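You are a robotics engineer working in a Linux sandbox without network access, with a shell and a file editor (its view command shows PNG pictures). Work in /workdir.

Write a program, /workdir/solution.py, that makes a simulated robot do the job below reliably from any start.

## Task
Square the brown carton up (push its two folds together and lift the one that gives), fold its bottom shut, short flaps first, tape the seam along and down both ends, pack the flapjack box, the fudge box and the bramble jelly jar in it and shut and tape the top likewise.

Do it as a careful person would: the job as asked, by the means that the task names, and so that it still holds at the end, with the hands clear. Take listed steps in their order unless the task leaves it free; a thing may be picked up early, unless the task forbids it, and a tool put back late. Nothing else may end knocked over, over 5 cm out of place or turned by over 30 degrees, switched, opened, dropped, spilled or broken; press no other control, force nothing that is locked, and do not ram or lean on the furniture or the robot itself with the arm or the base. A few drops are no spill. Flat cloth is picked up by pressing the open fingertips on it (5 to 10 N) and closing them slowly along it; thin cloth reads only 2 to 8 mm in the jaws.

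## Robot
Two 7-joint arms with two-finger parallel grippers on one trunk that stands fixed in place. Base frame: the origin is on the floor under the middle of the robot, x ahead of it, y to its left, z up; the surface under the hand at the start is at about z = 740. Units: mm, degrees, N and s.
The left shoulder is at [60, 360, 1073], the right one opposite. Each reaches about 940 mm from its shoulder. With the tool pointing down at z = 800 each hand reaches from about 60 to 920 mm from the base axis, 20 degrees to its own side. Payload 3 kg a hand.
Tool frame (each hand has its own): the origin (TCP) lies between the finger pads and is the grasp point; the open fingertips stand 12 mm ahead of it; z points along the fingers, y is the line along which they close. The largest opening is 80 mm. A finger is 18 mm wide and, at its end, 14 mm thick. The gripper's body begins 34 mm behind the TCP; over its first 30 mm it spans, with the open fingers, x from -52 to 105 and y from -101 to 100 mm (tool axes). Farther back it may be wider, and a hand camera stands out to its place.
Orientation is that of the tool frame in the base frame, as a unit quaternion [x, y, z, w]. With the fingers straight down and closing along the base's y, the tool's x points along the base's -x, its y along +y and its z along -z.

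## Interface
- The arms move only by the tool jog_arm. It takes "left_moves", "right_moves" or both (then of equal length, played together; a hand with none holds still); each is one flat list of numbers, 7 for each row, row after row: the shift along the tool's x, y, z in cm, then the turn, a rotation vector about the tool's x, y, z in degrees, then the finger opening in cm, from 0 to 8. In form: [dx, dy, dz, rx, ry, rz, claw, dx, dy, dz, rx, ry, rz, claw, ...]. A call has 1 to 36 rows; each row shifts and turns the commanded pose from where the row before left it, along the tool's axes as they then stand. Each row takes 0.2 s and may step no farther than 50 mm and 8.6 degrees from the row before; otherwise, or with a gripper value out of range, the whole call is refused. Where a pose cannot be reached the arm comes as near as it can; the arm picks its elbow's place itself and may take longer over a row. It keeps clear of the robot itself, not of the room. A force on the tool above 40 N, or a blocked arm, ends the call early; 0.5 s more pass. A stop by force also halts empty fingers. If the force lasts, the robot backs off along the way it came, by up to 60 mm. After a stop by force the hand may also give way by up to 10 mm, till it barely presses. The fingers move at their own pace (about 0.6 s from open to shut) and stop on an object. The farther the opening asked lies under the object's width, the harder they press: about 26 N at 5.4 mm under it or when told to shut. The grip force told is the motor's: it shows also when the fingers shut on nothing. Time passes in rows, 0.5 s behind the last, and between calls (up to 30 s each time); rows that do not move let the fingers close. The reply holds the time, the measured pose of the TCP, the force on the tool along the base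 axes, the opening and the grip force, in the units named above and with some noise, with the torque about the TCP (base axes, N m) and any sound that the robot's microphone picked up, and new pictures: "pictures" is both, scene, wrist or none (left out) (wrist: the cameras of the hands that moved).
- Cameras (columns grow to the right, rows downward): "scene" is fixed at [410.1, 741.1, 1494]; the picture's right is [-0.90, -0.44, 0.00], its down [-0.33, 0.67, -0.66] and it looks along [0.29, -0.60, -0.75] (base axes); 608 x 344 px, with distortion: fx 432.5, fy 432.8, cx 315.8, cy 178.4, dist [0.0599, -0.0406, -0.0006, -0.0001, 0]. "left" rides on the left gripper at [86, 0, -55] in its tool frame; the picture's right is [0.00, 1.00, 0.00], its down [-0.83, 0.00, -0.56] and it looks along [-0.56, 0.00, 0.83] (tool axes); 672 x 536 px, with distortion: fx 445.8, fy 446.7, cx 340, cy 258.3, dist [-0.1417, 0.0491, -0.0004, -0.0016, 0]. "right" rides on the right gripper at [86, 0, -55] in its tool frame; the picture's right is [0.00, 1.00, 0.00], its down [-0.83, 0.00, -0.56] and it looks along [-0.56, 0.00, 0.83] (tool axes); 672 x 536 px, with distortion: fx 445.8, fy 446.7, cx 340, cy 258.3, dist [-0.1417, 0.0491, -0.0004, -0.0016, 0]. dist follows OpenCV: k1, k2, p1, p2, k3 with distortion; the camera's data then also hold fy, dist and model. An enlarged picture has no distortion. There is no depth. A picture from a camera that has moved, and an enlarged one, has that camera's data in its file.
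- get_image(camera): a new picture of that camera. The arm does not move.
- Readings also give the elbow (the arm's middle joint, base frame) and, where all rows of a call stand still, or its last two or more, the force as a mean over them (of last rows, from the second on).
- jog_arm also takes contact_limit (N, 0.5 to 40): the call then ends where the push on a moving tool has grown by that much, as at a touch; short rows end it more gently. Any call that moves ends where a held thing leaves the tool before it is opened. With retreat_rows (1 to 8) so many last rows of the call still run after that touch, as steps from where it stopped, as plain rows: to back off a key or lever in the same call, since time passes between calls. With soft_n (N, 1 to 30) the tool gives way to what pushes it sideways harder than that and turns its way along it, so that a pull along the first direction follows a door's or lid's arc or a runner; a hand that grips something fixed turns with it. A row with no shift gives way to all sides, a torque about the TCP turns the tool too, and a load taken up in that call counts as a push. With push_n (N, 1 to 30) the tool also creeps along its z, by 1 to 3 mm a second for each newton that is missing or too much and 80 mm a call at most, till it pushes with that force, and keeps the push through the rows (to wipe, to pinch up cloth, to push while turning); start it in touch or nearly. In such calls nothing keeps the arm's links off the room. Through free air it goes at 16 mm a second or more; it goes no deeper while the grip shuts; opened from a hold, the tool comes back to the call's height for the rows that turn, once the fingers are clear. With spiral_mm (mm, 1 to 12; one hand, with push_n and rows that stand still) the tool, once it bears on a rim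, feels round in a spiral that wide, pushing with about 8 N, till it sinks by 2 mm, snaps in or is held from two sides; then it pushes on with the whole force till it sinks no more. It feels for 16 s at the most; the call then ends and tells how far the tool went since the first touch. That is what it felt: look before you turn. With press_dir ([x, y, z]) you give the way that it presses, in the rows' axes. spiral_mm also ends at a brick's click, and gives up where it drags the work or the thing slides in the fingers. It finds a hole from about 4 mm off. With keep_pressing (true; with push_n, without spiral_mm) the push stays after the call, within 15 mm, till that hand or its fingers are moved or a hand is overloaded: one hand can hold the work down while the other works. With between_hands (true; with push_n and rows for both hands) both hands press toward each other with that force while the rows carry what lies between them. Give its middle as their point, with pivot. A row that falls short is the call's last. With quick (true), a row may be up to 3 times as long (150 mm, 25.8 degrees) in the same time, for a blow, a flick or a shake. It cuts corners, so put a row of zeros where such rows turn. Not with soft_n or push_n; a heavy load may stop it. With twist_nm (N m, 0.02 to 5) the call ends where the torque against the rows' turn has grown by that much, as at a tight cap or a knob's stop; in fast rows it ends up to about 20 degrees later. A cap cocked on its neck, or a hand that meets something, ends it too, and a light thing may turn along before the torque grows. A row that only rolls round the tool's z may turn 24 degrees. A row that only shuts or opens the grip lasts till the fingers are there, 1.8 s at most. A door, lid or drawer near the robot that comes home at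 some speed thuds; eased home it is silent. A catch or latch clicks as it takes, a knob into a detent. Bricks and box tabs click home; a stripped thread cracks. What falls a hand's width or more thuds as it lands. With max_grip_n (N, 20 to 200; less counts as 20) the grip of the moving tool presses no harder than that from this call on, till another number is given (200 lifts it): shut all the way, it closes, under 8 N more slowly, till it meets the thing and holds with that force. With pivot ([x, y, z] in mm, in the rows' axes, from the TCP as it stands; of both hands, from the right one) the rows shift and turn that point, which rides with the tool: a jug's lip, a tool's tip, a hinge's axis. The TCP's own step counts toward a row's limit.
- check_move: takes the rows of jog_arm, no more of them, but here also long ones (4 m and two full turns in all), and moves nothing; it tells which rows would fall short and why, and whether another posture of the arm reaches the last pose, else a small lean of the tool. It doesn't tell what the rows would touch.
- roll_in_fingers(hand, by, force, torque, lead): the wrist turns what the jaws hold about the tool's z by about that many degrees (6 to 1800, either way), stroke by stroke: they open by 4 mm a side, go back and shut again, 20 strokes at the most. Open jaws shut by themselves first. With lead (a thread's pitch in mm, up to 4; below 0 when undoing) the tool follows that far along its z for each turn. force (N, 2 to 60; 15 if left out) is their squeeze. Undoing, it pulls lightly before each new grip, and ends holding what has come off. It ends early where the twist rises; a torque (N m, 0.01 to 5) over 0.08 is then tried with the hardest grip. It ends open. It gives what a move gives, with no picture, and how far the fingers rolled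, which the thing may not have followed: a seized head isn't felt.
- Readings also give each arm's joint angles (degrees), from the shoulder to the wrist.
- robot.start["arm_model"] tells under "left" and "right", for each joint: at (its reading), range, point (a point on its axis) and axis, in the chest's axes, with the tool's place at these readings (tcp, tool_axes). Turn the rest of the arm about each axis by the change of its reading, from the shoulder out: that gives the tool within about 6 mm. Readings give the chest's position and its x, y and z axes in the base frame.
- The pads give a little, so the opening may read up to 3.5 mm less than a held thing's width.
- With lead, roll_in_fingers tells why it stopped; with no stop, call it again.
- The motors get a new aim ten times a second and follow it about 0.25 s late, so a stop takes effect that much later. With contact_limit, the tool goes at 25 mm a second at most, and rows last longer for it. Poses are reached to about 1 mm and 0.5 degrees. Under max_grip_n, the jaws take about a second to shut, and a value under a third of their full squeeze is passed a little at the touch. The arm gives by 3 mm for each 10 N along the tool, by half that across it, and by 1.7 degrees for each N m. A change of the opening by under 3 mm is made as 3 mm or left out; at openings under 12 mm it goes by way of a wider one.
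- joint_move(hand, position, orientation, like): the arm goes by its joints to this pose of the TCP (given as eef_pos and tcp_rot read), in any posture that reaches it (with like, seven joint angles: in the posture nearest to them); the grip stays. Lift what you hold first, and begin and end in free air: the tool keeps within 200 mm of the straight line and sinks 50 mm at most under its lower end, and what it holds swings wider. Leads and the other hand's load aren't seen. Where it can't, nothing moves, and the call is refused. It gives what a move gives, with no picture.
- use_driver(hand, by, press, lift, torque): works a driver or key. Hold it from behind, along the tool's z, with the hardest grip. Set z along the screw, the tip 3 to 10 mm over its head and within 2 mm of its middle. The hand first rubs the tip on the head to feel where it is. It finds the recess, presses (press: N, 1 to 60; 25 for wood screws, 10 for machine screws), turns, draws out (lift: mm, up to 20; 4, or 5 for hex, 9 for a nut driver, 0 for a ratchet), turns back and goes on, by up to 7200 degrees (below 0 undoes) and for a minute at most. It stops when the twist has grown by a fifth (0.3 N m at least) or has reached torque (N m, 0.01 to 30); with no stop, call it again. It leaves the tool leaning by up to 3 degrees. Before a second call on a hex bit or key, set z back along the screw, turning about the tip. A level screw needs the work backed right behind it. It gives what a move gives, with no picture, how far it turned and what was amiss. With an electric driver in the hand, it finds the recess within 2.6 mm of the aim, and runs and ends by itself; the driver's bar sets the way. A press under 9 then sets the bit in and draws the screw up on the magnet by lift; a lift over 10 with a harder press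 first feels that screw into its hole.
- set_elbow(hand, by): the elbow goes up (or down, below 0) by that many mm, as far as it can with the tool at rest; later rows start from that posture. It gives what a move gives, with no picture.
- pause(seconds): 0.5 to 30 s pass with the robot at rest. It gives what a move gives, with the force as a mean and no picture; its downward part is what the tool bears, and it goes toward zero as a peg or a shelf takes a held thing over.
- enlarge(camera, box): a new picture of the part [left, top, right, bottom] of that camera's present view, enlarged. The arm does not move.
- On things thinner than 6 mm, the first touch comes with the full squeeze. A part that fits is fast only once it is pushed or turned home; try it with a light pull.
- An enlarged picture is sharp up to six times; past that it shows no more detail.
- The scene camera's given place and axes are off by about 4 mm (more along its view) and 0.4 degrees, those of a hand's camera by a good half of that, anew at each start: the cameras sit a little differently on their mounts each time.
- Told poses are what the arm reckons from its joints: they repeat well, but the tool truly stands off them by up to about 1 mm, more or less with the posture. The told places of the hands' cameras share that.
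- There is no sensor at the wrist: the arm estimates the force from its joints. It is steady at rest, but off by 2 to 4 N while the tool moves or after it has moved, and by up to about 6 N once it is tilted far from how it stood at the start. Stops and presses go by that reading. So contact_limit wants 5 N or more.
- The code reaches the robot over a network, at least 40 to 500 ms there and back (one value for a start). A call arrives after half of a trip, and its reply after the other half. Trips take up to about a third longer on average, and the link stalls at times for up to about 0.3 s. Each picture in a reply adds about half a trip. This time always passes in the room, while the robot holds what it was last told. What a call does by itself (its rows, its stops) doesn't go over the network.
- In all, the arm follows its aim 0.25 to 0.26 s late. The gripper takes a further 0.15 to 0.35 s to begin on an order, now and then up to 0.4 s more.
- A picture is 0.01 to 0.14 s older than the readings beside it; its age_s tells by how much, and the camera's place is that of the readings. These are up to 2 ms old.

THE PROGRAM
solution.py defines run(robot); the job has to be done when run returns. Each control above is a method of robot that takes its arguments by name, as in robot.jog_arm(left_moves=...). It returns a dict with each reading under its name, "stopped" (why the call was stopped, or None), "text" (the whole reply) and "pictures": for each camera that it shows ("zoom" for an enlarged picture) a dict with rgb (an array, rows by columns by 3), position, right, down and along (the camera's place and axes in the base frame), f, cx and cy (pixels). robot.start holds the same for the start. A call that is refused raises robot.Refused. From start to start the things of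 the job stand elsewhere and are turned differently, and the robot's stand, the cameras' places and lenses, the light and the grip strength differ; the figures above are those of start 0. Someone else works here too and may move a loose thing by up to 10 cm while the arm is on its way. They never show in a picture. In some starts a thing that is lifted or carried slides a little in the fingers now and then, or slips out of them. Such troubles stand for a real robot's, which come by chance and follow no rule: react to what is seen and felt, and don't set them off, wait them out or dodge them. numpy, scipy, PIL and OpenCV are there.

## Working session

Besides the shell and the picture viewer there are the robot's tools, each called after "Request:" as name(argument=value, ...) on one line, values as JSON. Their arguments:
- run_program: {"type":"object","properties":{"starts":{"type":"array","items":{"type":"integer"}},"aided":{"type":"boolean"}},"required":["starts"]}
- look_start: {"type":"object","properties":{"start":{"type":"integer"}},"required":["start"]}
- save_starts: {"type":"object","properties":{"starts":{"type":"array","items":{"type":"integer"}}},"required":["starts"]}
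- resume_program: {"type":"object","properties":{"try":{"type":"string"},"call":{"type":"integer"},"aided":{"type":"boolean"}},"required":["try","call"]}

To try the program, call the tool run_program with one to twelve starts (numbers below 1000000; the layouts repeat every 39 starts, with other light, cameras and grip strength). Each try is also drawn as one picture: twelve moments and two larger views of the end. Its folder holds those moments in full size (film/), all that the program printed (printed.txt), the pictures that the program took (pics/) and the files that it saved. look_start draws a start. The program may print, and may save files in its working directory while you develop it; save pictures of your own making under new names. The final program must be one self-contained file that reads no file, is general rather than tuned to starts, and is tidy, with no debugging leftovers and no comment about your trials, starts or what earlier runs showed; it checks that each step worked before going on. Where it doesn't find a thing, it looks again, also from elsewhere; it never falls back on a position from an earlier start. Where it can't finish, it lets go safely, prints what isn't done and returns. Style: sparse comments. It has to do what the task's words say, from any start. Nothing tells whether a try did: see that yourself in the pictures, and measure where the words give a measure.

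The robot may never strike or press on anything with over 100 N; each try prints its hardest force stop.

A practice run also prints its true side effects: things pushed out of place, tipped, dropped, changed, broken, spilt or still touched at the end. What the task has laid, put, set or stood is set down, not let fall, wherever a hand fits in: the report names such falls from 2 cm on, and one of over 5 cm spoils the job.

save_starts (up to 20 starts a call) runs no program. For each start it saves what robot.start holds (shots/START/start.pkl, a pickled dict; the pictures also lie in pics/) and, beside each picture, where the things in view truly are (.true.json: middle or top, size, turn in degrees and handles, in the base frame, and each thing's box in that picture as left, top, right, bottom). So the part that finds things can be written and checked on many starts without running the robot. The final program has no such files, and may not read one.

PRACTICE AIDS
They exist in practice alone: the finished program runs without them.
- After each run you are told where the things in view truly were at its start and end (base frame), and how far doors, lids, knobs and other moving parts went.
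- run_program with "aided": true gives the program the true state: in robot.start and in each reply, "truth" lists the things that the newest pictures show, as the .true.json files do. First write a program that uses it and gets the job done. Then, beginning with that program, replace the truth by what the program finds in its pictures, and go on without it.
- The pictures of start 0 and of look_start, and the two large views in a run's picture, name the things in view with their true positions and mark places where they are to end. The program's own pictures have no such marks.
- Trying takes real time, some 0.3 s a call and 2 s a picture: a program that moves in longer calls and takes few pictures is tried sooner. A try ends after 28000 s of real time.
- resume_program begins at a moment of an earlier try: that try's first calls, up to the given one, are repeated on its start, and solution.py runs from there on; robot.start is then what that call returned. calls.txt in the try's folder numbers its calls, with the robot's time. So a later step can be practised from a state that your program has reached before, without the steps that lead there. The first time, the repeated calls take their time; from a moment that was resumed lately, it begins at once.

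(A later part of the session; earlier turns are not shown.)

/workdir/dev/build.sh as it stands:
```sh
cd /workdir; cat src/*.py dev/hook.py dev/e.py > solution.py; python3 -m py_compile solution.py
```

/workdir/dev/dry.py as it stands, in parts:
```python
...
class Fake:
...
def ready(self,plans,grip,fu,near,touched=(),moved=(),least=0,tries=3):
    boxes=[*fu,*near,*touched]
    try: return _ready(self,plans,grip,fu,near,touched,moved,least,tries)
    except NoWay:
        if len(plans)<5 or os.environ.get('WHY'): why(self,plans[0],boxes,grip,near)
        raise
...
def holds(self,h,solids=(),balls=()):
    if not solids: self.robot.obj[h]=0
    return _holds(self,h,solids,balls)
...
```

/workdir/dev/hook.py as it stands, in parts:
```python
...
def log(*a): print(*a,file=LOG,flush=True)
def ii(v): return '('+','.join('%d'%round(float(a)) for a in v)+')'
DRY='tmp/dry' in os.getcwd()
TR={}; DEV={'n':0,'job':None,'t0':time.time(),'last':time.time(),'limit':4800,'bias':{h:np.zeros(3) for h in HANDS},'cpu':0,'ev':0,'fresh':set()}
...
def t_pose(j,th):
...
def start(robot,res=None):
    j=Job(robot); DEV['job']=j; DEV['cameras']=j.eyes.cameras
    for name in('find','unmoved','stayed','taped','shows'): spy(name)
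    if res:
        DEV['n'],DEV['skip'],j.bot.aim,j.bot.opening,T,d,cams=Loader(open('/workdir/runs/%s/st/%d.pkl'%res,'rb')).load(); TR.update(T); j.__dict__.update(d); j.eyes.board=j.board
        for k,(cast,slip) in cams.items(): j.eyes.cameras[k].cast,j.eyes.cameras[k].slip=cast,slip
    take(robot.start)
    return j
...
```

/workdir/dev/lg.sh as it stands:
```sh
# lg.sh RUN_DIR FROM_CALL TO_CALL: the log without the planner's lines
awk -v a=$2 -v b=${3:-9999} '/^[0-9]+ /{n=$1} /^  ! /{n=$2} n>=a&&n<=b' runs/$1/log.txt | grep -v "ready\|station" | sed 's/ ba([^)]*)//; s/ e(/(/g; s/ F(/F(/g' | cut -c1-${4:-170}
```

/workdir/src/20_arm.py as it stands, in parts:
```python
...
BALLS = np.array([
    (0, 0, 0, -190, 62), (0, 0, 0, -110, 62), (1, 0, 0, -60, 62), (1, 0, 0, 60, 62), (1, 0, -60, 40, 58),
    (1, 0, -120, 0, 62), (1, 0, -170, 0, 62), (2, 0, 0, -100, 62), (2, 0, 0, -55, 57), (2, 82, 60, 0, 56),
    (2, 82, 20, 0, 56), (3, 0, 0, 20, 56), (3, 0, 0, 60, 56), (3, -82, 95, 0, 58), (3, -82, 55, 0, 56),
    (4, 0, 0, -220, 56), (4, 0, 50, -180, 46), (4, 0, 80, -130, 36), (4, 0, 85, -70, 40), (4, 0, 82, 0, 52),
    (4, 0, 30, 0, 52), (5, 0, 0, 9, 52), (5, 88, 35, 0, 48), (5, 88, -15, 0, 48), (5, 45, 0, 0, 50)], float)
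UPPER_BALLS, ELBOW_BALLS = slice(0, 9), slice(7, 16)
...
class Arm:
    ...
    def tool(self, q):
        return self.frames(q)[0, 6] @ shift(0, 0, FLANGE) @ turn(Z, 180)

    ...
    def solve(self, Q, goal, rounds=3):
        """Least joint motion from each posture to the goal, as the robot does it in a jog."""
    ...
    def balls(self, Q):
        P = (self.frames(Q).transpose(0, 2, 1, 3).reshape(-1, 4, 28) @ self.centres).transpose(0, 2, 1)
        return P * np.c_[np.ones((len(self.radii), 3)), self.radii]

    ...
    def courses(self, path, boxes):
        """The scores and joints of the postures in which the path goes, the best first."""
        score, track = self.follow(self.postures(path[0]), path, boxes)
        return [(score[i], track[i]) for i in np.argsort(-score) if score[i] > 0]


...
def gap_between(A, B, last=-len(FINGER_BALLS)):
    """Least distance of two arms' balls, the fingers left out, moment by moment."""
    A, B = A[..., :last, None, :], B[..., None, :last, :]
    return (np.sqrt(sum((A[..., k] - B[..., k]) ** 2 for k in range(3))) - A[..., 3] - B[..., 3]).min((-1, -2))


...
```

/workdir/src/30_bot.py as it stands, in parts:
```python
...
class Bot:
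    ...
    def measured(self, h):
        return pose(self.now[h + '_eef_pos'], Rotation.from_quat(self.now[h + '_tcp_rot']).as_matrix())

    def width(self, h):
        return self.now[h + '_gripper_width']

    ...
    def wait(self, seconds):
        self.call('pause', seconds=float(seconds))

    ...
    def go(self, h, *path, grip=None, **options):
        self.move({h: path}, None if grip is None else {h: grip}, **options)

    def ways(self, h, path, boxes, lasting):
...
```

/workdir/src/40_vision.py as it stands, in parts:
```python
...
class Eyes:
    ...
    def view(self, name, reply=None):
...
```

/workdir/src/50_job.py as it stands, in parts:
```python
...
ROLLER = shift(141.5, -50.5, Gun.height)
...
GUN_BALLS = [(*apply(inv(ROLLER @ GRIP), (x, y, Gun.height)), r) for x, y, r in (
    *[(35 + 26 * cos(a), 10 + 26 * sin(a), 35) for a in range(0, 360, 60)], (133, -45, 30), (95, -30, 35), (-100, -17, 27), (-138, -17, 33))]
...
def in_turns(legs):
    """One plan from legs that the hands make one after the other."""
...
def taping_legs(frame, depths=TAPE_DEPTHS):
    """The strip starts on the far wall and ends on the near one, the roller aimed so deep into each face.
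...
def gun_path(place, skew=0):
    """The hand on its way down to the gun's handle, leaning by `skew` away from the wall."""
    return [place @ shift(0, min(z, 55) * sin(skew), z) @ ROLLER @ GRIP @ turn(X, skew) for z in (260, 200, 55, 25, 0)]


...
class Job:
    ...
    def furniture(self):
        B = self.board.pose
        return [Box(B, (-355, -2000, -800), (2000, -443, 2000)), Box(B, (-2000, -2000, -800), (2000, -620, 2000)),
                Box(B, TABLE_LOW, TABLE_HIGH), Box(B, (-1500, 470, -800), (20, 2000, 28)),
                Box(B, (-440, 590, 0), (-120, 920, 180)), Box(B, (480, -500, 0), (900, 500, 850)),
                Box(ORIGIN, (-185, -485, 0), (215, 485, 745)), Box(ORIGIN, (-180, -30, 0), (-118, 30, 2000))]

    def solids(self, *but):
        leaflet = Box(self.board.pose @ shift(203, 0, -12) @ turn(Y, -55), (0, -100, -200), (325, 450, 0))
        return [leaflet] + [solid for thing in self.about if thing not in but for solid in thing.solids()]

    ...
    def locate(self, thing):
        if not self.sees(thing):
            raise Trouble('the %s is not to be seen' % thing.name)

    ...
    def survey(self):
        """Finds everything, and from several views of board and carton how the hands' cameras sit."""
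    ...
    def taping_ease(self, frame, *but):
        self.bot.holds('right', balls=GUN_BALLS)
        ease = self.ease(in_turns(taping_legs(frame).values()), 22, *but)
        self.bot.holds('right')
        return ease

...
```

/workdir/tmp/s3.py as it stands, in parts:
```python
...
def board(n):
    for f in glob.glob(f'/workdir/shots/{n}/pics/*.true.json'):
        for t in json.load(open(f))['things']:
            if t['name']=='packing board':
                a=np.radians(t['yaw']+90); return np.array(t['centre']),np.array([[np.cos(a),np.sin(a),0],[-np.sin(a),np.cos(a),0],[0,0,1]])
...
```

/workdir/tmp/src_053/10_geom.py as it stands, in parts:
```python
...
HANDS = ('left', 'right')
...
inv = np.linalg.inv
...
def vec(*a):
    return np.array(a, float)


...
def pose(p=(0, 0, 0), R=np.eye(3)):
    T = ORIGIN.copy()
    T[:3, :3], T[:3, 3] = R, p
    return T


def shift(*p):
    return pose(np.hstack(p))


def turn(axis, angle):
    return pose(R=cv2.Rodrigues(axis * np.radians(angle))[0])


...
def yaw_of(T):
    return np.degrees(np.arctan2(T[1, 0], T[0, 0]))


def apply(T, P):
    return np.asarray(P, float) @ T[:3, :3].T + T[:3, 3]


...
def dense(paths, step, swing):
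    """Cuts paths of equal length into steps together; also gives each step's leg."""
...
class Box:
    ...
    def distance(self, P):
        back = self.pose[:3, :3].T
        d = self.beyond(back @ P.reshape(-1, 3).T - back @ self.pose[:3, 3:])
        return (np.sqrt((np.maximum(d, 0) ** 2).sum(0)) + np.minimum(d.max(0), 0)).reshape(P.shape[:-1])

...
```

```bash
cd /workdir; f(){ sh dev/lg.sh $1 $2 $3 150 | sed 's/| br.*//; s/ l(.*) r(/ r(/; s/jog_arm *//; s/heard.: //' | tr '\n' ';' | sed 's/  */ /g'; echo; echo; }; f 057_start87 97 118;  f 057_start87 148 165; f 057_start92 148 164; f 057_start94 146 160; f 057_start94 316 335; ls dev/*.py | tr '\n' ' '; cat dev/e.py
```

```text
97 269s hold r(0,0,0)F(1,1,-5) ;98 271s come r(0,1,0)F(0,0,0) ; ! 99 {''rip'};99 273s far r(1,-1,1)F(6,-2,1) ;100 274s deeper r(1,-1,1)F(5,-1,-2) ; ! 101 {''rip'};101 275s up r(1,-1,1)F(6,-2,-1) ; ! 102 {''rip'};102 280s over r(0,0,5)F(3,0,9) ; ! 103 {''rip, rip'};103 283s begin r(0,0,5)F(4,-1,12) ; ! 106 {''rip, rip, rip, rip'};106 296s along r(-1,1,4)F(2,0,9) ;108 301s deeper r(-1,1,1)F(-3,1,1) ;109 302s deeper r(-1,0,0)F(-4,1,0) ; ! 110 SLID tape gun ['(-3,-3,0)', '(-1,4,-1)'];110 303s deeper r(-1,1,1)F(-4,1,0) ;111 304s near r(-1,1,1)F(-4,1,1) ;112 306s down r(-1,1,1)F(-2,2,1) ;113 308s deeper r(1,0,1)F(-1,0,0) ; ! 114 {''snap'};114 309s cut r(0,0,1)F(-2,0,-1) ; refused it found no way there; nothing moved;

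148 368s hold r(0,0,0)F(1,1,-1) ;149 370s come r(-1,0,0)F(0,0,0) ; ! 150 {''rip'};150 372s far r(1,-2,1)F(6,-1,1) ; ! 151 {''rip'};151 373s up r(1,0,1)F(4,-1,-1) ; ! 152 {''rip'};152 378s over r(0,0,5)F(1,-1,11) ; ! 153 {''rip, rip'};153 381s begin r(1,-1,5)F(2,-1,12) ; ! 156 {''rip, rip, rip, rip'};156 393s along r(0,0,4)F(2,0,10) ;158 399s deeper r(-1,1,0)F(-4,2,3) ;159 400s deeper r(-1,0,1)F(-4,2,2) ;160 401s deeper r(-1,0,1)F(-4,1,2) ; ! 161 SLID tape gun ['(-3,-2,-1)', '(-1,4,1)'];161 402s near r(-1,0,1)F(-5,2,2) ; ! 162 {''rip'};162 404s down r(-1,1,2)F(-2,0,4) ; ! 163 {''snap'};163 406s cut r(0,0,1)F(-1,0,1) ;

149 362s hold r(-1,0,0)F(0,2,-6) ;150 364s come r(-1,0,0)F(0,0,0) ; ! 151 {''rip'};151 366s far r(1,0,1)F(10,1,0) ; ! 152 {''rip'};152 367s up r(0,0,0)F(6,0,-3) ; ! 153 {''rip'};153 372s over r(-1,1,6)F(3,0,12) ; ! 154 {''rip, rip'};154 375s begin r(0,1,6)F(4,0,13) ; ! 157 {''rip, rip, rip, rip'};157 387s along r(0,1,4)F(3,-1,13) ; ! 158 SLID tape gun ['(-3,-6,1)', '(-1,8,0)']; ! 158 {'the right upper arm leant on something, up to 9 N': ''}; ! 159 SLID tape gun ['(1,3,-1)', '(0,-5,1)']; ! 159 {'the right upper arm leant on something, up to 8 N': ''};159 393s deeper r(-1,0,1)F(1,0,-1) ;160 394s deeper r(-2,0,1)F(-2,1,-1) ; ! 161 {''rip'};161 394s near r(-2,1,0)F(-4,1,0) ; ! 162 {''rip'};162 396s down r(-2,0,1)F(-2,1,-1) ; ! 163 {''snap'};163 398s cut r(-1,0,0)F(-1,2,-1) ;

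146 392s hold r(0,0,0)F(0,0,-6) ;147 394s come r(0,0,0)F(0,0,0) ; ! 148 {''rip'};148 396s far r(2,-2,1)F(7,-2,0) ; ! 149 {''rip'};149 398s up r(2,-2,0)F(5,0,-1) ; ! 150 {''rip'};150 404s over r(0,0,7)F(3,-2,12) ; ! 151 {''rip, rip'};151 407s begin r(0,0,8)F(1,-1,15) ; ! 154 {''rip, rip, rip, rip'};154 421s along r(0,1,5)F(4,0,9) ; ! 156 {''rip'};156 427s near r(-2,2,1)F(-5,2,0) ; ! 157 SLID tape gun ['(1,-4,1)', '(1,-3,1)']; ! 157 {''rip'};157 429s down r(-1,1,0)F(-4,2,1) ; ! 158 {''snap'};158 432s cut r(-1,0,1)F(-2,1,-1) ; refused it found no way there; nothing moved;

319 816s hold r(1,-1,0)F(-1,2,-5) ;320 819s come r(0,0,0)F(0,0,0) ; ! 321 {''rip'};321 821s far r(2,-3,1)F(6,-4,-1) ; ! 322 {''rip'};322 823s up r(1,-2,0)F(6,-2,-1) ; ! 323 {''rip'};323 828s over r(0,0,5)F(-2,0,11) ; ! 324 SLID tape gun ['(-3,-4,0)', '(-2,-3,1)']; ! 324 {''rip, rip'};324 832s begin r(1,0,5)F(0,0,11) ; ! 327 {''rip, rip, rip, rip'};327 845s along r(0,0,0)F(-2,1,0) ;329 851s deeper r(0,0,0)F(-4,2,0) ; ! 330 {''rip'};330 852s near r(-1,1,0)F(-6,2,0) ; ! 331 SLID tape gun ['(4,1,0)', '(3,1,-1)'];331 854s deeper r(-1,0,1)F(-4,1,1) ; ! 332 {''rip'};332 855s down r(-2,1,0)F(-6,3,0) ; ! 333 {''snap'};333 858s cut r(0,0,0)F(-4,2,-2) ; refused it found no way there; nothing moved;

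dev/cam.py dev/dry.py dev/e.py dev/e1.py dev/e_full.py dev/ed.py dev/ev.py dev/final.py dev/hook.py dev/kin.py dev/lib0.py dev/lib1.py dev/montage.py dev/off.py dev/plan.py dev/sv.py dev/vt.py def experiment(robot):
    start(robot).do()
```

```bash
cd /workdir; awk '/^== 8/{p=1} p' runs/057_start103/log.txt | sed 's/ l e(.*//; s/  */ /g' | grep -v "heard': 'rip" | cut -c1-200 | head -42; echo; awk '/^== 18/{p=1} p' runs/057_start99/log.txt | sed 's/ l e(.*//; s/  */ /g' | cut -c1-170 | head -40; grep station runs/057_start99/log.txt | head -5 | tail -2
```

```text
== 8 tape call 93 real 559 cpu 150
 ready 0 [0.69] [('r',)]
 95 e22 find tape gun ['0.6 0.80 104'] err(-1.3,0.2,-0.0) 
 ready 0 [1.0] [('r', '(-37,-21,44,127,23,75,-40)', '(-92,-46,87,125,43,79,-33)')]
 99 e23 confirm tape gun 2.2 1.3 0.92 61 2.5 63 err(-1.0,1.0,-0.2) 
103 253s tape gun 21.8 33.2
 ready 0 [0.12] [('r',), ('l',)]
 106 e24 confirm carton 4.0 2.0 0.47 150 168.3 18 err(-1.7,0.1,0.4) 
 roller 3 3
109 264s hold
110 266s come
111 268s far
112 270s up
113 274s over
114 277s begin
117 289s along
 ! 118 swerve right (-97,23,139,157,131,63,-12) (-95,18,148,165,141,67,-48) (-83,21,136,164,140,64,-51) other (-61,68,84,135,-46,39,-51)
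119 294s near
120 296s down
 ! 121 jog_arm {'heard': 'snap'}
121 298s cut
 ready 0 [0.0] None
 ready 0 [1.0] [('l',)]
 ready 2 [-11.44, -9.85, 0.0, 0.0, 0.0, 0.0, 0.0, 0.0] None
125 306s TROUBLE the arms have no way to their next move
 ready 0 [0.0] None
 ready 0 [1.0] [('l',)]
 ready 2 [-11.44, -9.85, 0.0, 0.0, 0.0, 0.0, 0.0, 0.0] None
 ! 129 swerve right (-89,41,135,158,133,45,-8) (-100,-64,154,142,168,131,-2) (-85,18,123,163,133,72,-12) other (-132,44,131,141,-33,74,28)
 ! 129 jog_arm stopped in row 11 (right hand): the arm was blocked; the commanded pose is now the measured one {'the right forearm leant on something, up to 36 N': ''}
 ! 130 jog_arm {'heard': 'thud, thud'}
 ready 0 [1.0] [('l',)]
 ready 2 [-11.44, -9.85, 0.0, 0.0, 0.0, 0.0, 0.0, 0.0] None
end call 131 real 753 s cpu 156

== 18 tape call 321 real 1412 cpu 162
 station (-104,70,0) 42 0 0.15
 station (-104,100,0) 42 1 0.42
 station (-104,115,0) 42 4 0.42
 station (-104,115,0) 48 9 0.44
 station (-104,115,0) 36 14 0.50
 ready 0 [0.74] [('r',), ('l', '(-24,59,66,119,-39,14,-38)')]
 325 e64 confirm carton 1.6 0.3 0.83 414 1.4 397 err(0.5,0.4,-0.3) 
 ready 0 [1.0] [('l',)]
 ready 0 [0.67] [('r', '(-29,-68,41,169,47,65,-33)')]
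 astray 23
 332 e65 find carton ['0.5 0.71 522'] err(-0.0,0.3,0.4) moved 41 (2,41,81,48,83)
332 764s slid
 ready 0 [0.68] [('r',)]
 334 e66 find tape gun ['0.6 0.94 121'] err(1.4,0.8,-0.4) 
 ready 0 [0.75] [('r', '(-129,-75,72,145,56,95,-56)')]
 astray 32
 ready 0 [1.0] [('r',)]
 338 e67 confirm tape gun 0.7 1.2 0.97 65 0.8 64 err(1.5,1.0,-0.4) 
342 782s tape gun 21.8 32.7
 ready 0 [0.0] None
 ready 0 [1.0] [('l',)]
 astray 12
 ready 2 [-1.47, -0.31, 1.0] [('r',)]
 ready 0 [0.0] None
344 788s TROUBLE the arms have no way to their next move
 ready 0 [1.0] [('r',)]
349 796s down
352 800s put back
 station (-104,100,0) 36 0 0.39
 station (-104,115,0) 36 2 0.50
 station (-104,130,0) 36 6 0.51
 ready 0 [1.0] [('r',), ('l',)]
 356 e68 confirm carton 1.2 0.3 0.79 396 1.5 380 err(-0.0,0.3,0.4) 
 ready 0 [1.0] [('l',)]
 ready 0 [0.74] [('r', '(-18,-59,34,168,37,56,-24)')]
 astray 12
 363 e69 find carton ['0.4 0.71 503'] err(0.3,0.3,0.1) moved 49 (2,41,82,48,84)
363 825s slid
 ready 0 [0.79] [('r',)]
    station (-104,70,0) 42 0 0.15
    station (-104,100,0) 42 1 0.42
```

```bash
cd /workdir; grep -E "^[0-9]+ [0-9]+s (slid|tipped|spread|placed|short|rest|long|pinned|taped|squared)" runs/057_start99/log.txt | sed 's/ l e(.*| / /' | cut -c1-72; grep -E "moved|station" runs/057_start99/log.txt | grep -v "flat\|box\|jar\|gun" | cut -c1-110 | sed -n 1,14p; for n in 92 100 101; do echo $n; grep -E "^[0-9]+ [0-9]+s (slid|taped|squared)" runs/057_start$n/log.txt | sed 's/ l e(.*| / /' | cut -c1-62; grep "find carton.*moved" runs/057_start$n/log.txt | sed 's/ *//; s/ e[0-9]*.*moved//; s/ (.*//' | tr '\n' ';'; done
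```

```text
29 88s placed br(0,100,2) ba(0,-60,11) -135.0 0 lw=2 rw=2
49 133s placed br(0,100,2) ba(0,-60,11) -135.0 0 lw=2 rw=2
79 214s squared br(-124,210,118) ba(-121,47,119) -134.0 87 lw=87 rw=87
93 243s slid br(-167,160,118) ba(-58,37,119) -94.0 87 lw=87 rw=87
108 281s tipped br(-157,162,131) ba(-49,39,131) 177.0 90 lw=89 rw=89
120 304s spread br(-159,160,131) ba(-52,37,131) 176.0 90 bbf=-60 fbf=-60
126 320s short br(-157,160,131) ba(-51,37,131) 176.0 90 bbf=-60 fbf=-60 
132 336s rest br(-158,161,131) ba(-51,38,131) 176.0 90 bbf=-60 fbf=-60 l
138 346s pinned br(-151,167,131) ba(-49,39,131) 176.0 90 bbf=-60 fbf=-60
140 353s long br(-151,167,131) ba(-49,38,131) 175.0 90 bbf=91 fbf=-60 lb
144 364s long br(-151,167,131) ba(-49,38,131) 175.0 90 bbf=90 fbf=89 lbf
151 377s rest br(-150,166,131) ba(-49,38,131) 175.0 90 bbf=47 fbf=43 lbf
194 464s taped br(-150,166,131) ba(-45,41,131) 177.0 90 bbf=90 fbf=90 lb
209 500s tipped br(-157,161,119) ba(-47,40,118) -93.0 92 bbf=90 fbf=90 l
223 535s tipped br(-160,161,52) ba(-49,41,52) -5.0 90 bbf=90 fbf=90 lbf=
235 564s spread br(-160,160,52) ba(-49,40,52) -5.0 90 bbf=90 btf=-59 fbf
253 605s placed br(-160,160,52) ba(-49,40,52) -5.0 90 bbf=90 btf=-59 fbf
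272 641s placed br(-160,160,52) ba(-49,40,52) -5.0 90 bbf=90 btf=-59 fbf
291 671s placed br(-160,160,52) ba(-49,40,52) -5.0 90 bbf=90 btf=-59 fbf
298 687s short br(-186,142,52) ba(-70,26,52) -2.0 90 bbf=90 btf=-59 fbf=
304 703s rest br(-186,142,52) ba(-70,26,52) -2.0 90 bbf=90 btf=-59 fbf=9
309 713s pinned br(-186,142,52) ba(-70,26,52) -2.0 90 bbf=90 btf=-59 fbf
311 720s long br(-186,142,52) ba(-70,26,52) -2.0 90 bbf=90 btf=89 fbf=90
315 729s long br(-186,142,52) ba(-70,26,52) -2.0 90 bbf=90 btf=89 fbf=90
321 740s rest br(-186,142,52) ba(-70,26,52) -2.0 90 bbf=90 btf=47 fbf=90
332 764s slid br(-187,154,52) ba(-85,27,52) -9.0 90 bbf=90 btf=46 fbf=90
363 825s slid br(-194,164,52) ba(-93,36,52) -9.0 90 bbf=90 btf=46 fbf=90
394 886s slid br(-195,165,52) ba(-93,38,52) -9.0 90 bbf=90 btf=46 fbf=90
== 1 choose_station call 12 real 95 cpu 7
    station (-104,115,0) 42 0 0.32
    station (-104,100,0) 42 2 0.38
    79 e16 find carton ['0.5 0.58 398'] err(0.1,-0.9,-0.3) moved 13 (3,0,0,1,0)
    93 e18 find carton ['0.3 0.81 821'] err(0.9,0.4,0.1) moved 8 (3,0,0,4,0)
    151 e29 find carton ['0.4 0.67 570'] err(1.4,0.2,0.3) moved 6 (-2,42,82,47,78)
    refused it found no way there; nothing moved
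    304 e59 find carton ['0.3 0.55 408'] err(0.8,1.1,-0.4) moved 30 (2,-58,64,-57,67)
    station (-104,70,0) 42 0 0.15
    station (-104,100,0) 42 1 0.42
    station (-104,115,0) 42 4 0.42
    station (-104,115,0) 48 9 0.44
    station (-104,115,0) 36 14 0.50
    332 e65 find carton ['0.5 0.71 522'] err(-0.0,0.3,0.4) moved 41 (2,41,81,48,83)
92
56 164s squared br(-107,224,119) ba(-104,60,119) 46.0 90 lw=90
67 184s slid br(-176,173,117) ba(-67,51,118) -93.0 82 lw=82 rw
134 334s slid br(-150,180,131) ba(-42,57,131) 177.0 90 bbf=46 
176 418s taped br(-150,180,131) ba(-42,57,131) 177.0 90 bbf=90
348 784s taped br(-160,192,52) ba(-49,71,52) -4.0 90 bbf=90 bt
56 12;67 25;134 18;100
80 229s squared br(-108,223,118) ba(-105,59,119) -134.0 88 lw=
91 251s slid br(-166,189,118) ba(-57,67,119) -93.0 88 lw=88 rw
187 467s taped br(-162,189,131) ba(-53,66,131) 177.0 90 bbf=90
358 833s taped br(-159,191,52) ba(-49,71,52) -3.0 90 bbf=90 bt
80 11;91 8;147 6;101
58 186s squared br(-124,209,118) ba(-121,45,119) -134.0 89 lw=
69 208s slid br(-181,154,118) ba(-72,33,119) -93.0 87 lw=87 rw
184 456s taped br(-156,177,131) ba(-49,53,131) 176.0 90 bbf=90
404 913s taped br(-161,175,52) ba(-52,54,52) -4.0 90 bbf=90 bt
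58 13;69 31;
```

```bash
cd /workdir; cat tmp/b9.py | head -30; cat dev/off.py | head -30; ls dev/e56* tmp/e56* 2>/dev/null; ls runs/056*/ | head; grep -n "gun" runs/056_start*/log.txt | head -5
```

```text
import sys; sys.argv=['x','53']; __name__='lib'
exec(open('/workdir/dev/dry.py').read())
N=53%39
DEV['cameras']=collections.defaultdict(Camera)
load_view=lambda *a:None
j=start(Fake(N),('055_start53',11)); DEV['skip']=0
b=j.bot
for h in HANDS: b.aim[h]=b.measured(h)
B=j.board.pose
for g in j.goods: print(g.name,ii(apply(inv(B),g.pose[:3,3])),round(yaw_of(inv(B)@g.pose)))
_fs=Job.free_spot
def fs(self,good,hold,h,hands):
    t=time.time(); p=_fs(self,good,hold,h,hands); print('spot',h,p and ii(apply(inv(B),p[-1][:3,3])),p and ii(p[-1][:3,3]),p and p[-1][:3,:3].round(1).tolist(),p and j.handling_ease(good,h,p),'%.0fs'%(time.time()-t)); return p
Job.free_spot=fs
try: j.make_room()
except Trouble as t: print(t)
print(open('log.txt').read()[-2500:])
# offline: loads src + hook loader.  ev(run,k) -> event dict ; pic(run,'v127_left') -> rgb
import glob,os,sys,pickle,time
os.makedirs('/workdir/tmp/dry_off',exist_ok=True); os.chdir('/workdir/tmp/dry_off')
for f in sorted(glob.glob('/workdir/src/*.py'))+['/workdir/dev/hook.py']: exec(compile(open(f).read(),f,'exec'))
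DEV['cameras']=collections.defaultdict(Camera)
_lv=load_view
def load_view(file,name):
    if not os.path.exists(file): file='/workdir/runs/%s/ev/%s'%(DEV['run'],os.path.basename(file))
    return _lv(file,name)
def evs(run): return sorted(glob.glob('/workdir/runs/%s/ev/e*.pkl'%run))
def ev(run,k):
    DEV['run']=run; DEV['cameras']=collections.defaultdict(Camera)
    f=k if isinstance(k,str) else glob.glob('/workdir/runs/%s/ev/e*_%03d.pkl'%(run,k))[0]
    e=Loader(open(f,'rb')).load()
    for n,(c,s) in e['cameras'].items(): DEV['cameras'][n].cast,DEV['cameras'][n].slip=c,s
    return e
def pic(run,name):
    p,_=Loader(open('/workdir/runs/%s/ev/%s.pkl'%(run,name),'rb')).load(); return cv2.imdecode(p['png'],1)
def rgb_of(v): return cv2.imdecode(Loader(open(v.file,'rb')).load()[0]['png'],1)
def sheet(ims,cols,scale,out='/workdir/tmp/a.png'):
    ims=[cv2.resize(i,(int(672*scale),int(536*scale)),interpolation=cv2.INTER_AREA) for i in ims]
    ims+=[ims[0]*0]*(-len(ims)%cols)
    cv2.imwrite(out,np.vstack([np.hstack(ims[i:i+cols]) for i in range(0,len(ims),cols)])[...,::-1])
class FB:
    def __init__(s): s.notes=[]
    def note(s,*a): s.notes.append(' '.join(map(str,a)))
runs/056_start51/:
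calls.txt
ev
film
film.png
log.txt
pics
printed.txt
solution.py
st
runs/056_start51/log.txt:11:    12 e2 find tape gun ['0.3 0.86 359'] err(0.2,0.5,-0.1)  
runs/056_start51/log.txt:16:    14 e6 find tape gun ['0.6 0.90 118'] err(0.1,-0.4,-0.2)  
runs/056_start51/log.txt:18:    17 e7 confirm tape gun 1.7 1.2 1.00 67 2.3 67 err(0.1,-0.0,-0.4)  
runs/056_start51/log.txt:20:24 67s tape gun 22.0 20.6 l e(0,0,-1) F(2,2,-2) r e(-1,0,-1) F(0,2,-4) | br(17,62,2) ba(26,-98,11) -87.0 0 lw=2 rw=2
runs/056_start51/log.txt:35:    49 e8 find tape gun ['0.6 0.92 119'] err(1.0,0.5,-0.5)  
```

```bash
cd /workdir
cp -r src tmp/src_057
cat > dev/e.py <<'EOF'
def experiment(robot):
    global GRIP
    j=start(robot); b=j.bot
    for kw in ({},{'max_grip_n':60},{'max_grip_n':200}):
        b.go('left',b.aim['left'],grip=0,**kw); b.wait(1); log('empty',kw,b.now['left_grasp_force'],b.width('left')); b.go('left',b.aim['left'],grip=40)
    j.survey(); gun=j.gun
    j.locate(gun)
    j.ready([{'right':gun_path(gun.pose)[1:]}],45,gun); j.eyes.view('right'); j.eyes.view('scene'); j.eyes.view('right')
    home=gun.pose
    for x,z,lean,step in [(-177,3,193,25),(-177,-1,193,25),(-177,8,193,25),(-174.5,3,193,25),(-177,3,183,25),(-172,3,183,25),(-177,-3,183,25),(-183,3,193,25),(-183,-1,193,25),(-183,8,193,25),(-183,3,183,25),(-177,3,193,8),(-181,4,203,25),(-189,3,193,25)]:
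        GRIP=shift(x,33.5,z)@turn(Y,lean)
        T=gun.pose if DRY else t_pose(j,gun)[0]
        p=gun_path(T)
        b.go('right',*p[2:],grip=45,step=25)
        b.go('right',p[-1],grip=0); b.wait(1); t0=vec(*b.now['right_wrist_torque']); f0=vec(*b.now['right_contact_force'])
        b.go('right',shift(0,0,110)@p[-1],step=step); t=[v for k,v in TR.items() if k.endswith('tape gun')]; a=t and t[0].get('tilt',0)
        b.wait(2); t=[v for k,v in TR.items() if k.endswith('tape gun')]
        log('GRIP',x,z,lean,step,'force',b.now['right_grasp_force'],'tilt',a,t and t[0].get('tilt',0),'torque',np.round(vec(*b.now['right_wrist_torque'])-t0,2).tolist(),ii(vec(*b.now['right_contact_force'])-f0),t and ii(apply(inv(b.measured('right')@inv(GRIP)@inv(ROLLER)),t[0]['centre'])))
        b.go('right',p[-1],step=20); b.go('right',p[-1],grip=45); b.wait(.5); b.go('right',p[2],step=30)
EOF
sh dev/build.sh; timeout 100 python3 dev/dry.py 2 | tail -4 | cut -c1-150
```

```text
    ready 0 [1.0] [('r', '(45,27,-34,102,16,76,-30)', '(52,31,-52,100,24,75,-13)')]
Traceback (most recent call last):   File "<string>", line 1947, in run   File "<string>", line 1965, in experiment KeyError: 'right_wrist_torque'
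end call 31 real 1 s cpu 1
```

Request:
run_program(starts=[80,87], aided=true)

```text
start 80: the program ran to its end; ended at 243 s after 154 calls; force stops 0; side effects: none; picture: runs/058_start80/film.png
truly, at the start (base frame, mm): brown carton middle [697.0, 123.0, 754.0], turned -83.0 degrees; flapjack box middle [833.0, 420.0, 772.0], turned -93.0 degrees; brown carton inside top [653.0, 118.0, 835.0], turned -83.0 degrees; fudge box middle [624.0, 433.0, 770.0], turned 120.0 degrees; bramble jelly jar middle [811.0, 318.0, 783.0], turned 178.0 degrees; brown carton back bottom flap middle [626.0, -47.0, 763.0], turned to 0.0 degrees (shut 90.0, open 0.0); brown carton back wall middle [717.0, -35.0, 763.0], turned to 178.0 degrees (shut 90.0, open 0.0); brown carton front bottom flap middle [607.0, 112.0, 754.0], turned to 0.0 degrees (shut 90.0, open 0.0); brown carton left bottom flap middle [606.0, 148.0, 760.0], turned to 0.0 degrees (shut 90.0, open 0.0); packing board middle [729.0, 52.0, 746.0], turned -91.0 degrees; brown carton left wall middle [693.0, 158.0, 760.0], turned to 2.0 degrees (shut 90.0, open 0.0); brown carton back top flap middle [807.0, -24.0, 763.0], turned to 0.0 degrees (shut 90.0, open 0.0); brown carton front top flap middle [788.0, 134.0, 754.0], turned to 0.0 degrees (shut 90.0, open 0.0); brown carton left top flap middle [780.0, 169.0, 760.0], turned to 0.0 degrees (shut 90.0, open 0.0); blue tape gun middle [730.0, -251.0, 781.0], turned 4.0 degrees
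truly, at the end (base frame, mm): brown carton middle [697.0, 123.0, 754.0], turned -83.0 degrees; flapjack box middle [833.0, 420.0, 772.0], turned -93.0 degrees; brown carton inside top [653.0, 118.0, 835.0], turned -83.0 degrees; fudge box middle [624.0, 433.0, 770.0], turned 120.0 degrees; bramble jelly jar middle [811.0, 318.0, 783.0], turned 178.0 degrees; blue tape gun middle [749.0, -244.0, 781.0], turned 4.0 degrees; brown carton right wall middle [721.0, -71.0, 757.0], turned to 2.0 degrees (shut 90.0, open 0.0); brown carton right bottom flap middle [634.0, -81.0, 757.0], turned to -0.0 degrees (shut 90.0, open 0.0); brown carton back wall middle [717.0, -35.0, 763.0], turned to 178.0 degrees (shut 90.0, open 0.0); brown carton back bottom flap middle [626.0, -47.0, 763.0], turned to 0.0 degrees (shut 90.0, open 0.0); brown carton right top flap middle [808.0, -60.0, 757.0], turned to -0.0 degrees (shut 90.0, open 0.0); brown carton back top flap middle [807.0, -24.0, 763.0], turned to 0.0 degrees (shut 90.0, open 0.0); packing board middle [729.0, 52.0, 746.0], turned -91.0 degrees; brown carton left wall middle [693.0, 158.0, 760.0], turned to 2.0 degrees (shut 90.0, open 0.0); brown carton left bottom flap middle [606.0, 148.0, 760.0], turned to 0.0 degrees (shut 90.0, open 0.0); brown carton left top flap middle [780.0, 169.0, 760.0], turned to 0.0 degrees (shut 90.0, open 0.0)
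truly, parts that move: brown carton back bottom flap turns from 90 (shut) to 0 (open) degrees: 0 at the start, 0 to 0 on the way, 0 at the end; brown carton back wall turns from 90 (shut) to 0 (open) degrees: 178 at the start, 178 to 178 on the way, 178 at the end; brown carton front bottom flap turns from 90 (shut) to 0 (open) degrees: 0 at the start, 0 to 0 on the way, 0 at the end; brown carton left bottom flap turns from 90 (shut) to 0 (open) degrees: 0 at the start, 0 to 0 on the way, 0 at the end; brown carton left wall turns from 90 (shut) to 0 (open) degrees: 2 at the start, 2 to 2 on the way, 2 at the end; brown carton back top flap turns from 90 (shut) to 0 (open) degrees: 0 at the start, 0 to 0 on the way, 0 at the end; brown carton front top flap turns from 90 (shut) to 0 (open) degrees: 0 at the start, 0 to 0 on the way, 0 at the end; brown carton left top flap turns from 90 (shut) to 0 (open) degrees: 0 at the start, 0 to 0 on the way, 0 at the end

start 87: the program ran to its end; ended at 184 s after 103 calls; force stops 0; side effects: none; picture: runs/058_start87/film.png
truly, at the start (base frame, mm): brown carton middle [682.0, 126.0, 754.0], turned -90.0 degrees; flapjack box middle [705.0, 433.0, 771.0], turned 158.0 degrees; brown carton inside top [637.0, 126.0, 835.0], turned -90.0 degrees; fudge box middle [578.0, 432.0, 769.0], turned -69.0 degrees; bramble jelly jar middle [727.0, 306.0, 783.0], turned 35.0 degrees; brown carton back bottom flap middle [591.0, -34.0, 763.0], turned to 0.0 degrees (shut 90.0, open 0.0); brown carton back wall middle [682.0, -34.0, 763.0], turned to 178.0 degrees (shut 90.0, open 0.0); packing board middle [682.0, 26.0, 746.0], turned -90.0 degrees; brown carton front bottom flap middle [591.0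, 126.0, 754.0], turned to 0.0 degrees (shut 90.0, open 0.0); brown carton left bottom flap middle [595.0, 161.0, 760.0], turned to 0.0 degrees (shut 90.0, open 0.0); brown carton back top flap middle [773.0, -34.0, 763.0], turned to 0.0 degrees (shut 90.0, open 0.0); brown carton left wall middle [682.0, 161.0, 760.0], turned to 2.0 degrees (shut 90.0, open 0.0); blue tape gun middle [685.0, -277.0, 781.0], turned 5.0 degrees; brown carton front top flap middle [773.0, 126.0, 754.0], turned to 0.0 degrees (shut 90.0, open 0.0); brown carton left top flap middle [770.0, 161.0, 760.0], turned to 0.0 degrees (shut 90.0, open 0.0)
truly, at the end (base frame, mm): brown carton middle [682.0, 126.0, 754.0], turned -90.0 degrees; flapjack box middle [705.0, 433.0, 771.0], turned 158.0 degrees; brown carton inside top [637.0, 126.0, 835.0], turned -90.0 degrees; fudge box middle [578.0, 432.0, 769.0], turned -69.0 degrees; bramble jelly jar middle [727.0, 306.0, 783.0], turned 35.0 degrees; blue tape gun middle [683.0, -269.0, 781.0], turned 4.0 degrees; brown carton right wall middle [682.0, -70.0, 757.0], turned to 2.0 degrees (shut 90.0, open 0.0); brown carton right bottom flap middle [595.0, -69.0, 757.0], turned to -0.0 degrees (shut 90.0, open 0.0); brown carton right top flap middle [769.0, -69.0, 757.0], turned to -0.0 degrees (shut 90.0, open 0.0); brown carton back wall middle [682.0, -34.0, 763.0], turned to 178.0 degrees (shut 90.0, open 0.0); brown carton back bottom flap middle [591.0, -34.0, 763.0], turned to 0.0 degrees (shut 90.0, open 0.0); brown carton back top flap middle [773.0, -34.0, 763.0], turned to 0.0 degrees (shut 90.0, open 0.0); brown carton left bottom flap middle [595.0, 161.0, 760.0], turned to 0.0 degrees (shut 90.0, open 0.0); brown carton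 left wall middle [682.0, 161.0, 760.0], turned to 2.0 degrees (shut 90.0, open 0.0); packing board middle [682.0, 26.0, 746.0], turned -90.0 degrees; brown carton front bottom flap middle [591.0, 126.0, 754.0], turned to 0.0 degrees (shut 90.0, open 0.0)
truly, parts that move: brown carton back bottom flap turns from 90 (shut) to 0 (open) degrees: 0 at the start, 0 to 0 on the way, 0 at the end; brown carton back wall turns from 90 (shut) to 0 (open) degrees: 178 at the start, 178 to 178 on the way, 178 at the end; brown carton front bottom flap turns from 90 (shut) to 0 (open) degrees: 0 at the start, 0 to 0 on the way, 0 at the end; brown carton left bottom flap turns from 90 (shut) to 0 (open) degrees: 0 at the start, 0 to 0 on the way, 0 at the end; brown carton back top flap turns from 90 (shut) to 0 (open) degrees: 0 at the start, 0 to 0 on the way, 0 at the end; brown carton left wall turns from 90 (shut) to 0 (open) degrees: 2 at the start, 2 to 2 on the way, 2 at the end; brown carton front top flap turns from 90 (shut) to 0 (open) degrees: 0 at the start, 0 to 0 on the way, 0 at the end; brown carton left top flap turns from 90 (shut) to 0 (open) degrees: 0 at the start, 0 to 0 on the way, 0 at the end
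```

```bash
cd /workdir; grep -hE "GRIP|empty|Trace|stopped" runs/058_start80/log.txt runs/058_start87/log.txt | cut -c1-150
```

```text
empty {} 15.6 0.0
empty {'max_grip_n': 60} 15.9 0.0
empty {'max_grip_n': 200} 15.9 0.0
GRIP -177 3 193 25 force 19.7 tilt 25 25 torque [-0.29, 0.05, -0.19] (-1,0,-4) (-5,0,14)
GRIP -177 -1 193 25 force 20.4 tilt 30 30 torque [-0.03, 0.52, 0.19] (0,1,-4) (-5,1,11)
GRIP -177 8 193 25 force 19.9 tilt 20 19 torque [-0.17, 0.43, -0.1] (0,1,-5) (-5,0,18)
GRIP -174.5 3 193 25 force 20.3 tilt 22 22 torque [0.14, 0.36, 0.23] (0,-1,-2) (-3,0,17)
GRIP -177 3 183 25 force 20.0 tilt 22 22 torque [-0.28, 0.01, -0.31] (1,1,-7) (-3,0,17)
GRIP -172 3 183 25 force 20.1 tilt 14 14 torque [-0.24, 0.2, -0.16] (1,1,-5) (-3,0,23)
GRIP -177 -3 183 25 force 20.2 tilt 19 19 torque [0.05, 0.28, 0.05] (0,-1,-4) (-1,0,18)
GRIP -183 3 193 25 force 19.7 tilt 33 32 torque [-0.4, -0.15, -0.06] (1,0,-6) (-9,1,8)
GRIP -183 -1 193 25 force 20.1 tilt 31 30 torque [0.03, 0.23, -0.04] (-3,1,-4) (-5,0,8)
GRIP -183 8 193 25 force 20.1 tilt 34 34 torque [0.05, 0.14, -0.06] (0,-3,-6) (-11,0,8)
GRIP -183 3 183 25 force 20.5 tilt 22 22 torque [0.05, 0.75, -0.23] (1,-1,-4) (-4,0,15)
GRIP -177 3 193 8 force 20.1 tilt 19 19 torque [-0.03, 0.31, 0.06] (0,0,-4) (-3,0,19)
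GRIP -181 4 203 25 force 20.0 tilt 33 33 torque [-0.31, 0.55, -0.02] (2,2,-7) (-9,0,8)
GRIP -189 3 193 25 force 20.2 tilt 33 32 torque [-0.18, 0.29, -0.15] (0,0,-3) (-9,1,5)
empty {} 15.4 0.0
empty {'max_grip_n': 60} 15.9 0.0
empty {'max_grip_n': 200} 15.8 0.0
GRIP -177 3 193 25 force 20.0 tilt 1 0 torque [0.01, -0.14, 0.09] (0,-1,-6) (0,0,28)
GRIP -177 -1 193 25 force 20.4 tilt 0 0 torque [-0.47, 0.11, -0.13] (2,0,-10) (0,0,30)
GRIP -177 8 193 25 force 19.9 tilt 1 0 torque [-0.09, -0.06, -0.07] (0,2,-5) (0,0,30)
GRIP -174.5 3 193 25 force 20.1 tilt 1 1 torque [-0.02, -0.03, -0.14] (-1,0,-6) (0,0,31)
GRIP -177 3 183 25 force 19.7 tilt 1 0 torque [-0.08, -0.05, 0.03] (-1,-1,-4) (0,0,30)
GRIP -172 3 183 25 force 20.2 tilt 1 0 torque [0.04, 0.11, -0.06] (0,0,-4) (-1,0,30)
GRIP -177 -3 183 25 force 19.9 tilt 0 0 torque [-0.12, 0.42, -0.06] (1,0,-4) (-1,0,30)
GRIP -183 3 193 25 force 20.5 tilt 14 14 torque [-0.09, 0.56, 0.08] (0,0,-5) (-2,0,20)
  ! 103 jog_arm stopped in row 4 (right hand): the held thing left the tool; the commanded pose is now the measured one {}
  File "solution.py", line 1947, in run   File "solution.py", line 1966, in experiment   File "solution.py", line 401, in go   File "solution.py", lin
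```

```bash
cd /workdir; cp dev/e_full.py dev/e.py; sh dev/build.sh; cat > tmp/c1.py <<'EOF'
import sys; sys.argv=['x','25']; __name__='lib'
exec(open('/workdir/dev/dry.py').read())
DEV['cameras']=collections.defaultdict(Camera)
load_view=lambda *a:None
j=start(Fake(25),('057_start103',8)); DEV['skip']=0
b=j.bot; arm=b.arm['right']; B=j.board.pose; gun=j.gun
print(ii(apply(inv(B),j.carton.pose[:3,3])),round(yaw_of(inv(B)@j.carton.pose)),'ease',j.taping_ease(j.carton.frame,j.carton,gun))
p=gun_path(gun.pose); q=vec(-92,-46,87,125,43,79,-33)
for T in dense({0:p[1:]+[p[2],shift(0,0,60)@p[0]]},40,8)[0][0]: q=arm.solve(q,T)[0][0]
print('lifted',ii(q))
Q={'right':q,'left':vec(-61,68,84,135,-46,39,-51)}
b.joints=lambda h:Q[h]
for h in HANDS: b.aim[h]=b.arm[h].tool(Q[h])
j.about.remove(gun); b.holds('right',[],GUN_BALLS)
plan=in_turns(taping_legs(j.carton.frame).values()); boxes=j.furniture()+j.solids(j.carton)
print([('%.2f'%s,ii(t[0])) for s,t in arm.courses(plan['right'],boxes)][:5])
lasting=boxes+j.carton.solids()
print([('%.2f'%s,ii(t[0])) for s,t in arm.courses(plan['right'],lasting)][:5])
for w in b.ways('right',plan['right'],lasting,lasting): print('%.2f %.2f'%w[:2],[ii(s) for s in w.swings])
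q=vec(-89,41,135,158,133,45,-8); P=arm.balls(q)[0]
print('end',[round(float((x.distance(P[:,:3].copy())-P[:,3]).min())) for x in lasting],gap_between(P[None,UPPER_BALLS],P[None,len(BALLS):],None), (lasting[0].distance(P[:,:3].copy())-P[:,3]).argmin(),(lasting[2].distance(P[:,:3].copy())-P[:,3]).argmin(),(lasting[6].distance(P[:,:3].copy())-P[:,3]).argmin())
EOF
python3 tmp/c1.py 2>&1 | cut -c1-330
```

```text
(-67,11,0) -11 ease 0.6556879900354959
lifted (-87,-41,75,115,34,92,-29)
[('0.75', '(39,28,-31,97,126,81,76)'), ('0.74', '(36,27,-28,97,125,80,76)'), ('0.69', '(29,26,-19,97,122,78,74)'), ('0.59', '(45,30,-39,98,129,83,78)'), ('0.57', '(46,30,-40,98,130,84,78)')]
[('0.75', '(39,28,-31,97,126,81,76)'), ('0.74', '(36,27,-28,97,125,80,76)'), ('0.69', '(29,26,-19,97,122,78,74)'), ('0.59', '(45,30,-39,98,129,83,78)'), ('0.57', '(46,30,-40,98,130,84,78)')]
0.12 0.00 []
0.74 0.52 ['(-20,-18,97,97,53,90,23)', '(36,27,-28,97,125,80,76)']
0.69 0.51 ['(3,10,49,107,92,90,23)', '(29,26,-19,97,122,78,74)']
0.57 0.54 ['(10,-33,41,132,67,91,24)', '(46,30,-40,98,130,84,78)']
0.52 0.54 ['(11,-33,41,132,67,92,25)', '(47,30,-41,98,130,84,78)']
0.12 0.22 ['(-130,-32,135,98,132,86,79)']
0.01 0.47 ['(-8,10,62,107,88,87,21)', '(7,25,8,96,115,70,71)']
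end [-38, 6, 229, 469, 543, 624, 76, 289, 467, 404, 337, 387, 41, 32, 168, 12, 45] [185.5] 13 47 0
```

```bash
cd /workdir; for n in 94 111; do awk '/^== 3/{p=1} /^== 4/{p=0} p' runs/057_start$n/log.txt | grep -v "ready\|NO .*find carton" | sed 's/  */ /g; s/the force on the tool passed its limit at//; s/(the readings[^{]*//; s/ ba([^)]*)//' | cut -c1-125 | head -16; done; grep -h "s lift " runs/057_start*/log.txt | sed 's/ ba([^)]*)//; s/^[0-9]* [0-9]*s lift//' | cut -c1-95
```

```text
== 3 square_up call 12 real 131 cpu 6
 squaring 1 -18 (-104,10,0) ('left', 'right') 0 0.16 0.16
 squaring 1 -33 (-104,10,0) ('left',) 0 0.83 0.83
 14 e6 confirm flat carton 2.0 0.7 1.00 148 2.2 149 err(0.4,1.4,0.3) 
16 61s pressed l e(1,0,9) F(-5,4,16) r e(0,0,1) F(0,-2,0) | br(2,99,2) -90.0 0 lw=2 rw=2
 22 e7 find flat carton ['0.3 0.63 512'] err(-1.3,0.8,-0.8) 
 squaring 3 -30 (-104,10,0) ('left',) 0 1.00 1.00
 26 e8 confirm flat carton 1.1 0.5 0.68 189 1.2 196 err(-1.3,0.8,-0.8) 
28 84s lift l e(0,11,-1) F(-1,14,-2) r e(1,-9,-1) F(0,-16,1) | br(3,87,18) -89.0 3 lw=2 rw=2
 ! 29 swerve left (16,50,1,85,-26,55,-56) (4,14,21,116,-8,44,-81) (-1,27,13,107,-9,46,-72) other (30,46,-13,100,21,36,-86)
 ! 29 swerve right (28,52,-16,89,19,42,-87) (6,42,17,110,55,28,-122) (30,46,-13,100,21,36,-86) other (-1,27,13,107,-9,46,-72)
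 ! 29 jog_arm stopped in row 14 (right hand):  40 N {'heard': 'thud'}
29 87s TROUBLE (trying) a move was stopped in row 14 (right hand):  40 N 
 47 e12 find flat carton ['0.4 0.32 217'] err(3.7,3.5,-0.2) moved 68 
47 123s TROUBLE the carton did not square up l e(1,0,-1) F(0,-2,-1) r e(0,-1,-1) F(-1,0,2) | br(-45,133,2) -89.0 0 lw=4 rw=4
 squaring -40 -48 (-104,10,0) ('left', 'right') 0 0.50 0.50
== 3 square_up call 12 real 173 cpu 7
 squaring 0 -33 (-35,10,0) ('left',) 0 0.90 0.90
 14 e6 confirm flat carton 3.0 0.6 1.00 148 3.1 145 err(-0.6,-0.2,0.1) 
16 60s pressed l e(1,0,9) F(-7,3,18) r e(0,0,0) F(-1,-1,-1) | br(2,100,2) -91.0 0 lw=2 rw=2
 22 e7 find flat carton ['0.2 0.63 504'] err(-1.0,0.6,0.1) 
 squaring 0 -30 (-35,10,0) ('left',) 0 1.00 1.00
 astray 13
 26 e8 confirm flat carton 1.2 0.4 0.90 251 1.3 251 err(-1.0,0.6,0.1) 
28 81s lift l e(1,10,-1) F(1,17,1) r e(0,-8,-2) F(0,-16,-1) | br(3,85,17) -91.0 3 lw=2 rw=2
 ! 29 swerve right (56,47,-38,112,47,38,-101) (40,40,-17,113,82,42,-132) (58,45,-35,112,48,37,-99) other (-8,18,19,122,-9,41,
 ! 29 jog_arm stopped in row 12 (right hand):  40 N {}
29 84s TROUBLE (trying) a move was stopped in row 12 (right hand):  40 N 
 ! 30 jog_arm {'heard': 'thud'}
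 47 e12 find flat carton ['0.4 0.27 191'] err(-1.1,3.9,-0.7) moved 52 
47 119s TROUBLE the carton did not square up l e(0,0,-1) F(1,0,1) r e(1,0,0) F(1,0,0) | br(-14,130,34) -91.0 15 lw=15 rw=15
 squaring -15 -33 (-35,10,0) ('left', 'right') 0 0.43 0.43
 l e(9,9,0) F(14,17,2) r e(-6,-5,0) F(-13,-15,0) | br(-73,72,14) -135.0 6 lw=8 rw=8
 l e(8,8,0) F(14,14,-1) r e(-5,-5,0) F(-12,-14,1) | br(-71,117,14) -135.0 6 lw=8 rw=8
 l e(2,10,0) F(3,17,0) r e(-1,-9,-2) F(-4,-16,0) | br(28,95,14) -99.0 6 lw=7 rw=7
 l e(0,9,-1) F(1,18,-3) r e(0,-9,0) F(0,-17,-2) | br(4,85,17) -90.0 3 lw=2 rw=2
 l e(1,9,-1) F(-2,20,-3) r e(0,-9,-2) F(0,-18,-2) | br(2,85,17) -91.0 4 lw=2 rw=2
 l e(1,10,-1) F(1,17,1) r e(0,-8,-2) F(0,-16,-1) | br(3,85,17) -91.0 3 lw=2 rw=2
 l e(1,10,-4) F(1,20,-3) r e(0,-11,-1) F(-1,-23,0) | br(-71,66,12) -91.0 5 bbf=-1 lw=7 rbf=1 rw
 l e(0,10,-1) F(-1,18,0) r e(2,-11,-1) F(2,-20,0) | br(-32,70,13) -83.0 6 lw=7 rw=7
 l e(0,10,-1) F(1,15,-1) r e(1,-9,-1) F(-1,-17,0) | br(1,100,18) -90.0 4 lw=2 rw=2
 l e(1,9,-1) F(1,19,-1) r e(1,-10,0) F(0,-19,0) | br(26,90,13) -90.0 6 lw=7 rw=7
 l e(8,8,-1) F(13,14,-3) r e(-5,-5,1) F(-13,-14,-1) | br(-73,102,13) -135.0 6 lw=8 rw=8
 l e(0,11,-1) F(-1,14,-2) r e(1,-9,-1) F(0,-16,1) | br(3,87,18) -89.0 3 lw=2 rw=2
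 l e(2,11,-1) F(1,21,0) r e(1,-11,-1) F(1,-21,2) | br(-77,67,14) -90.0 6 lw=8 rw=8
 l e(8,8,2) F(11,12,-2) r e(-4,-5,0) F(-11,-12,-1) | br(-72,103,14) -135.0 6 lw=8 rw=8
```

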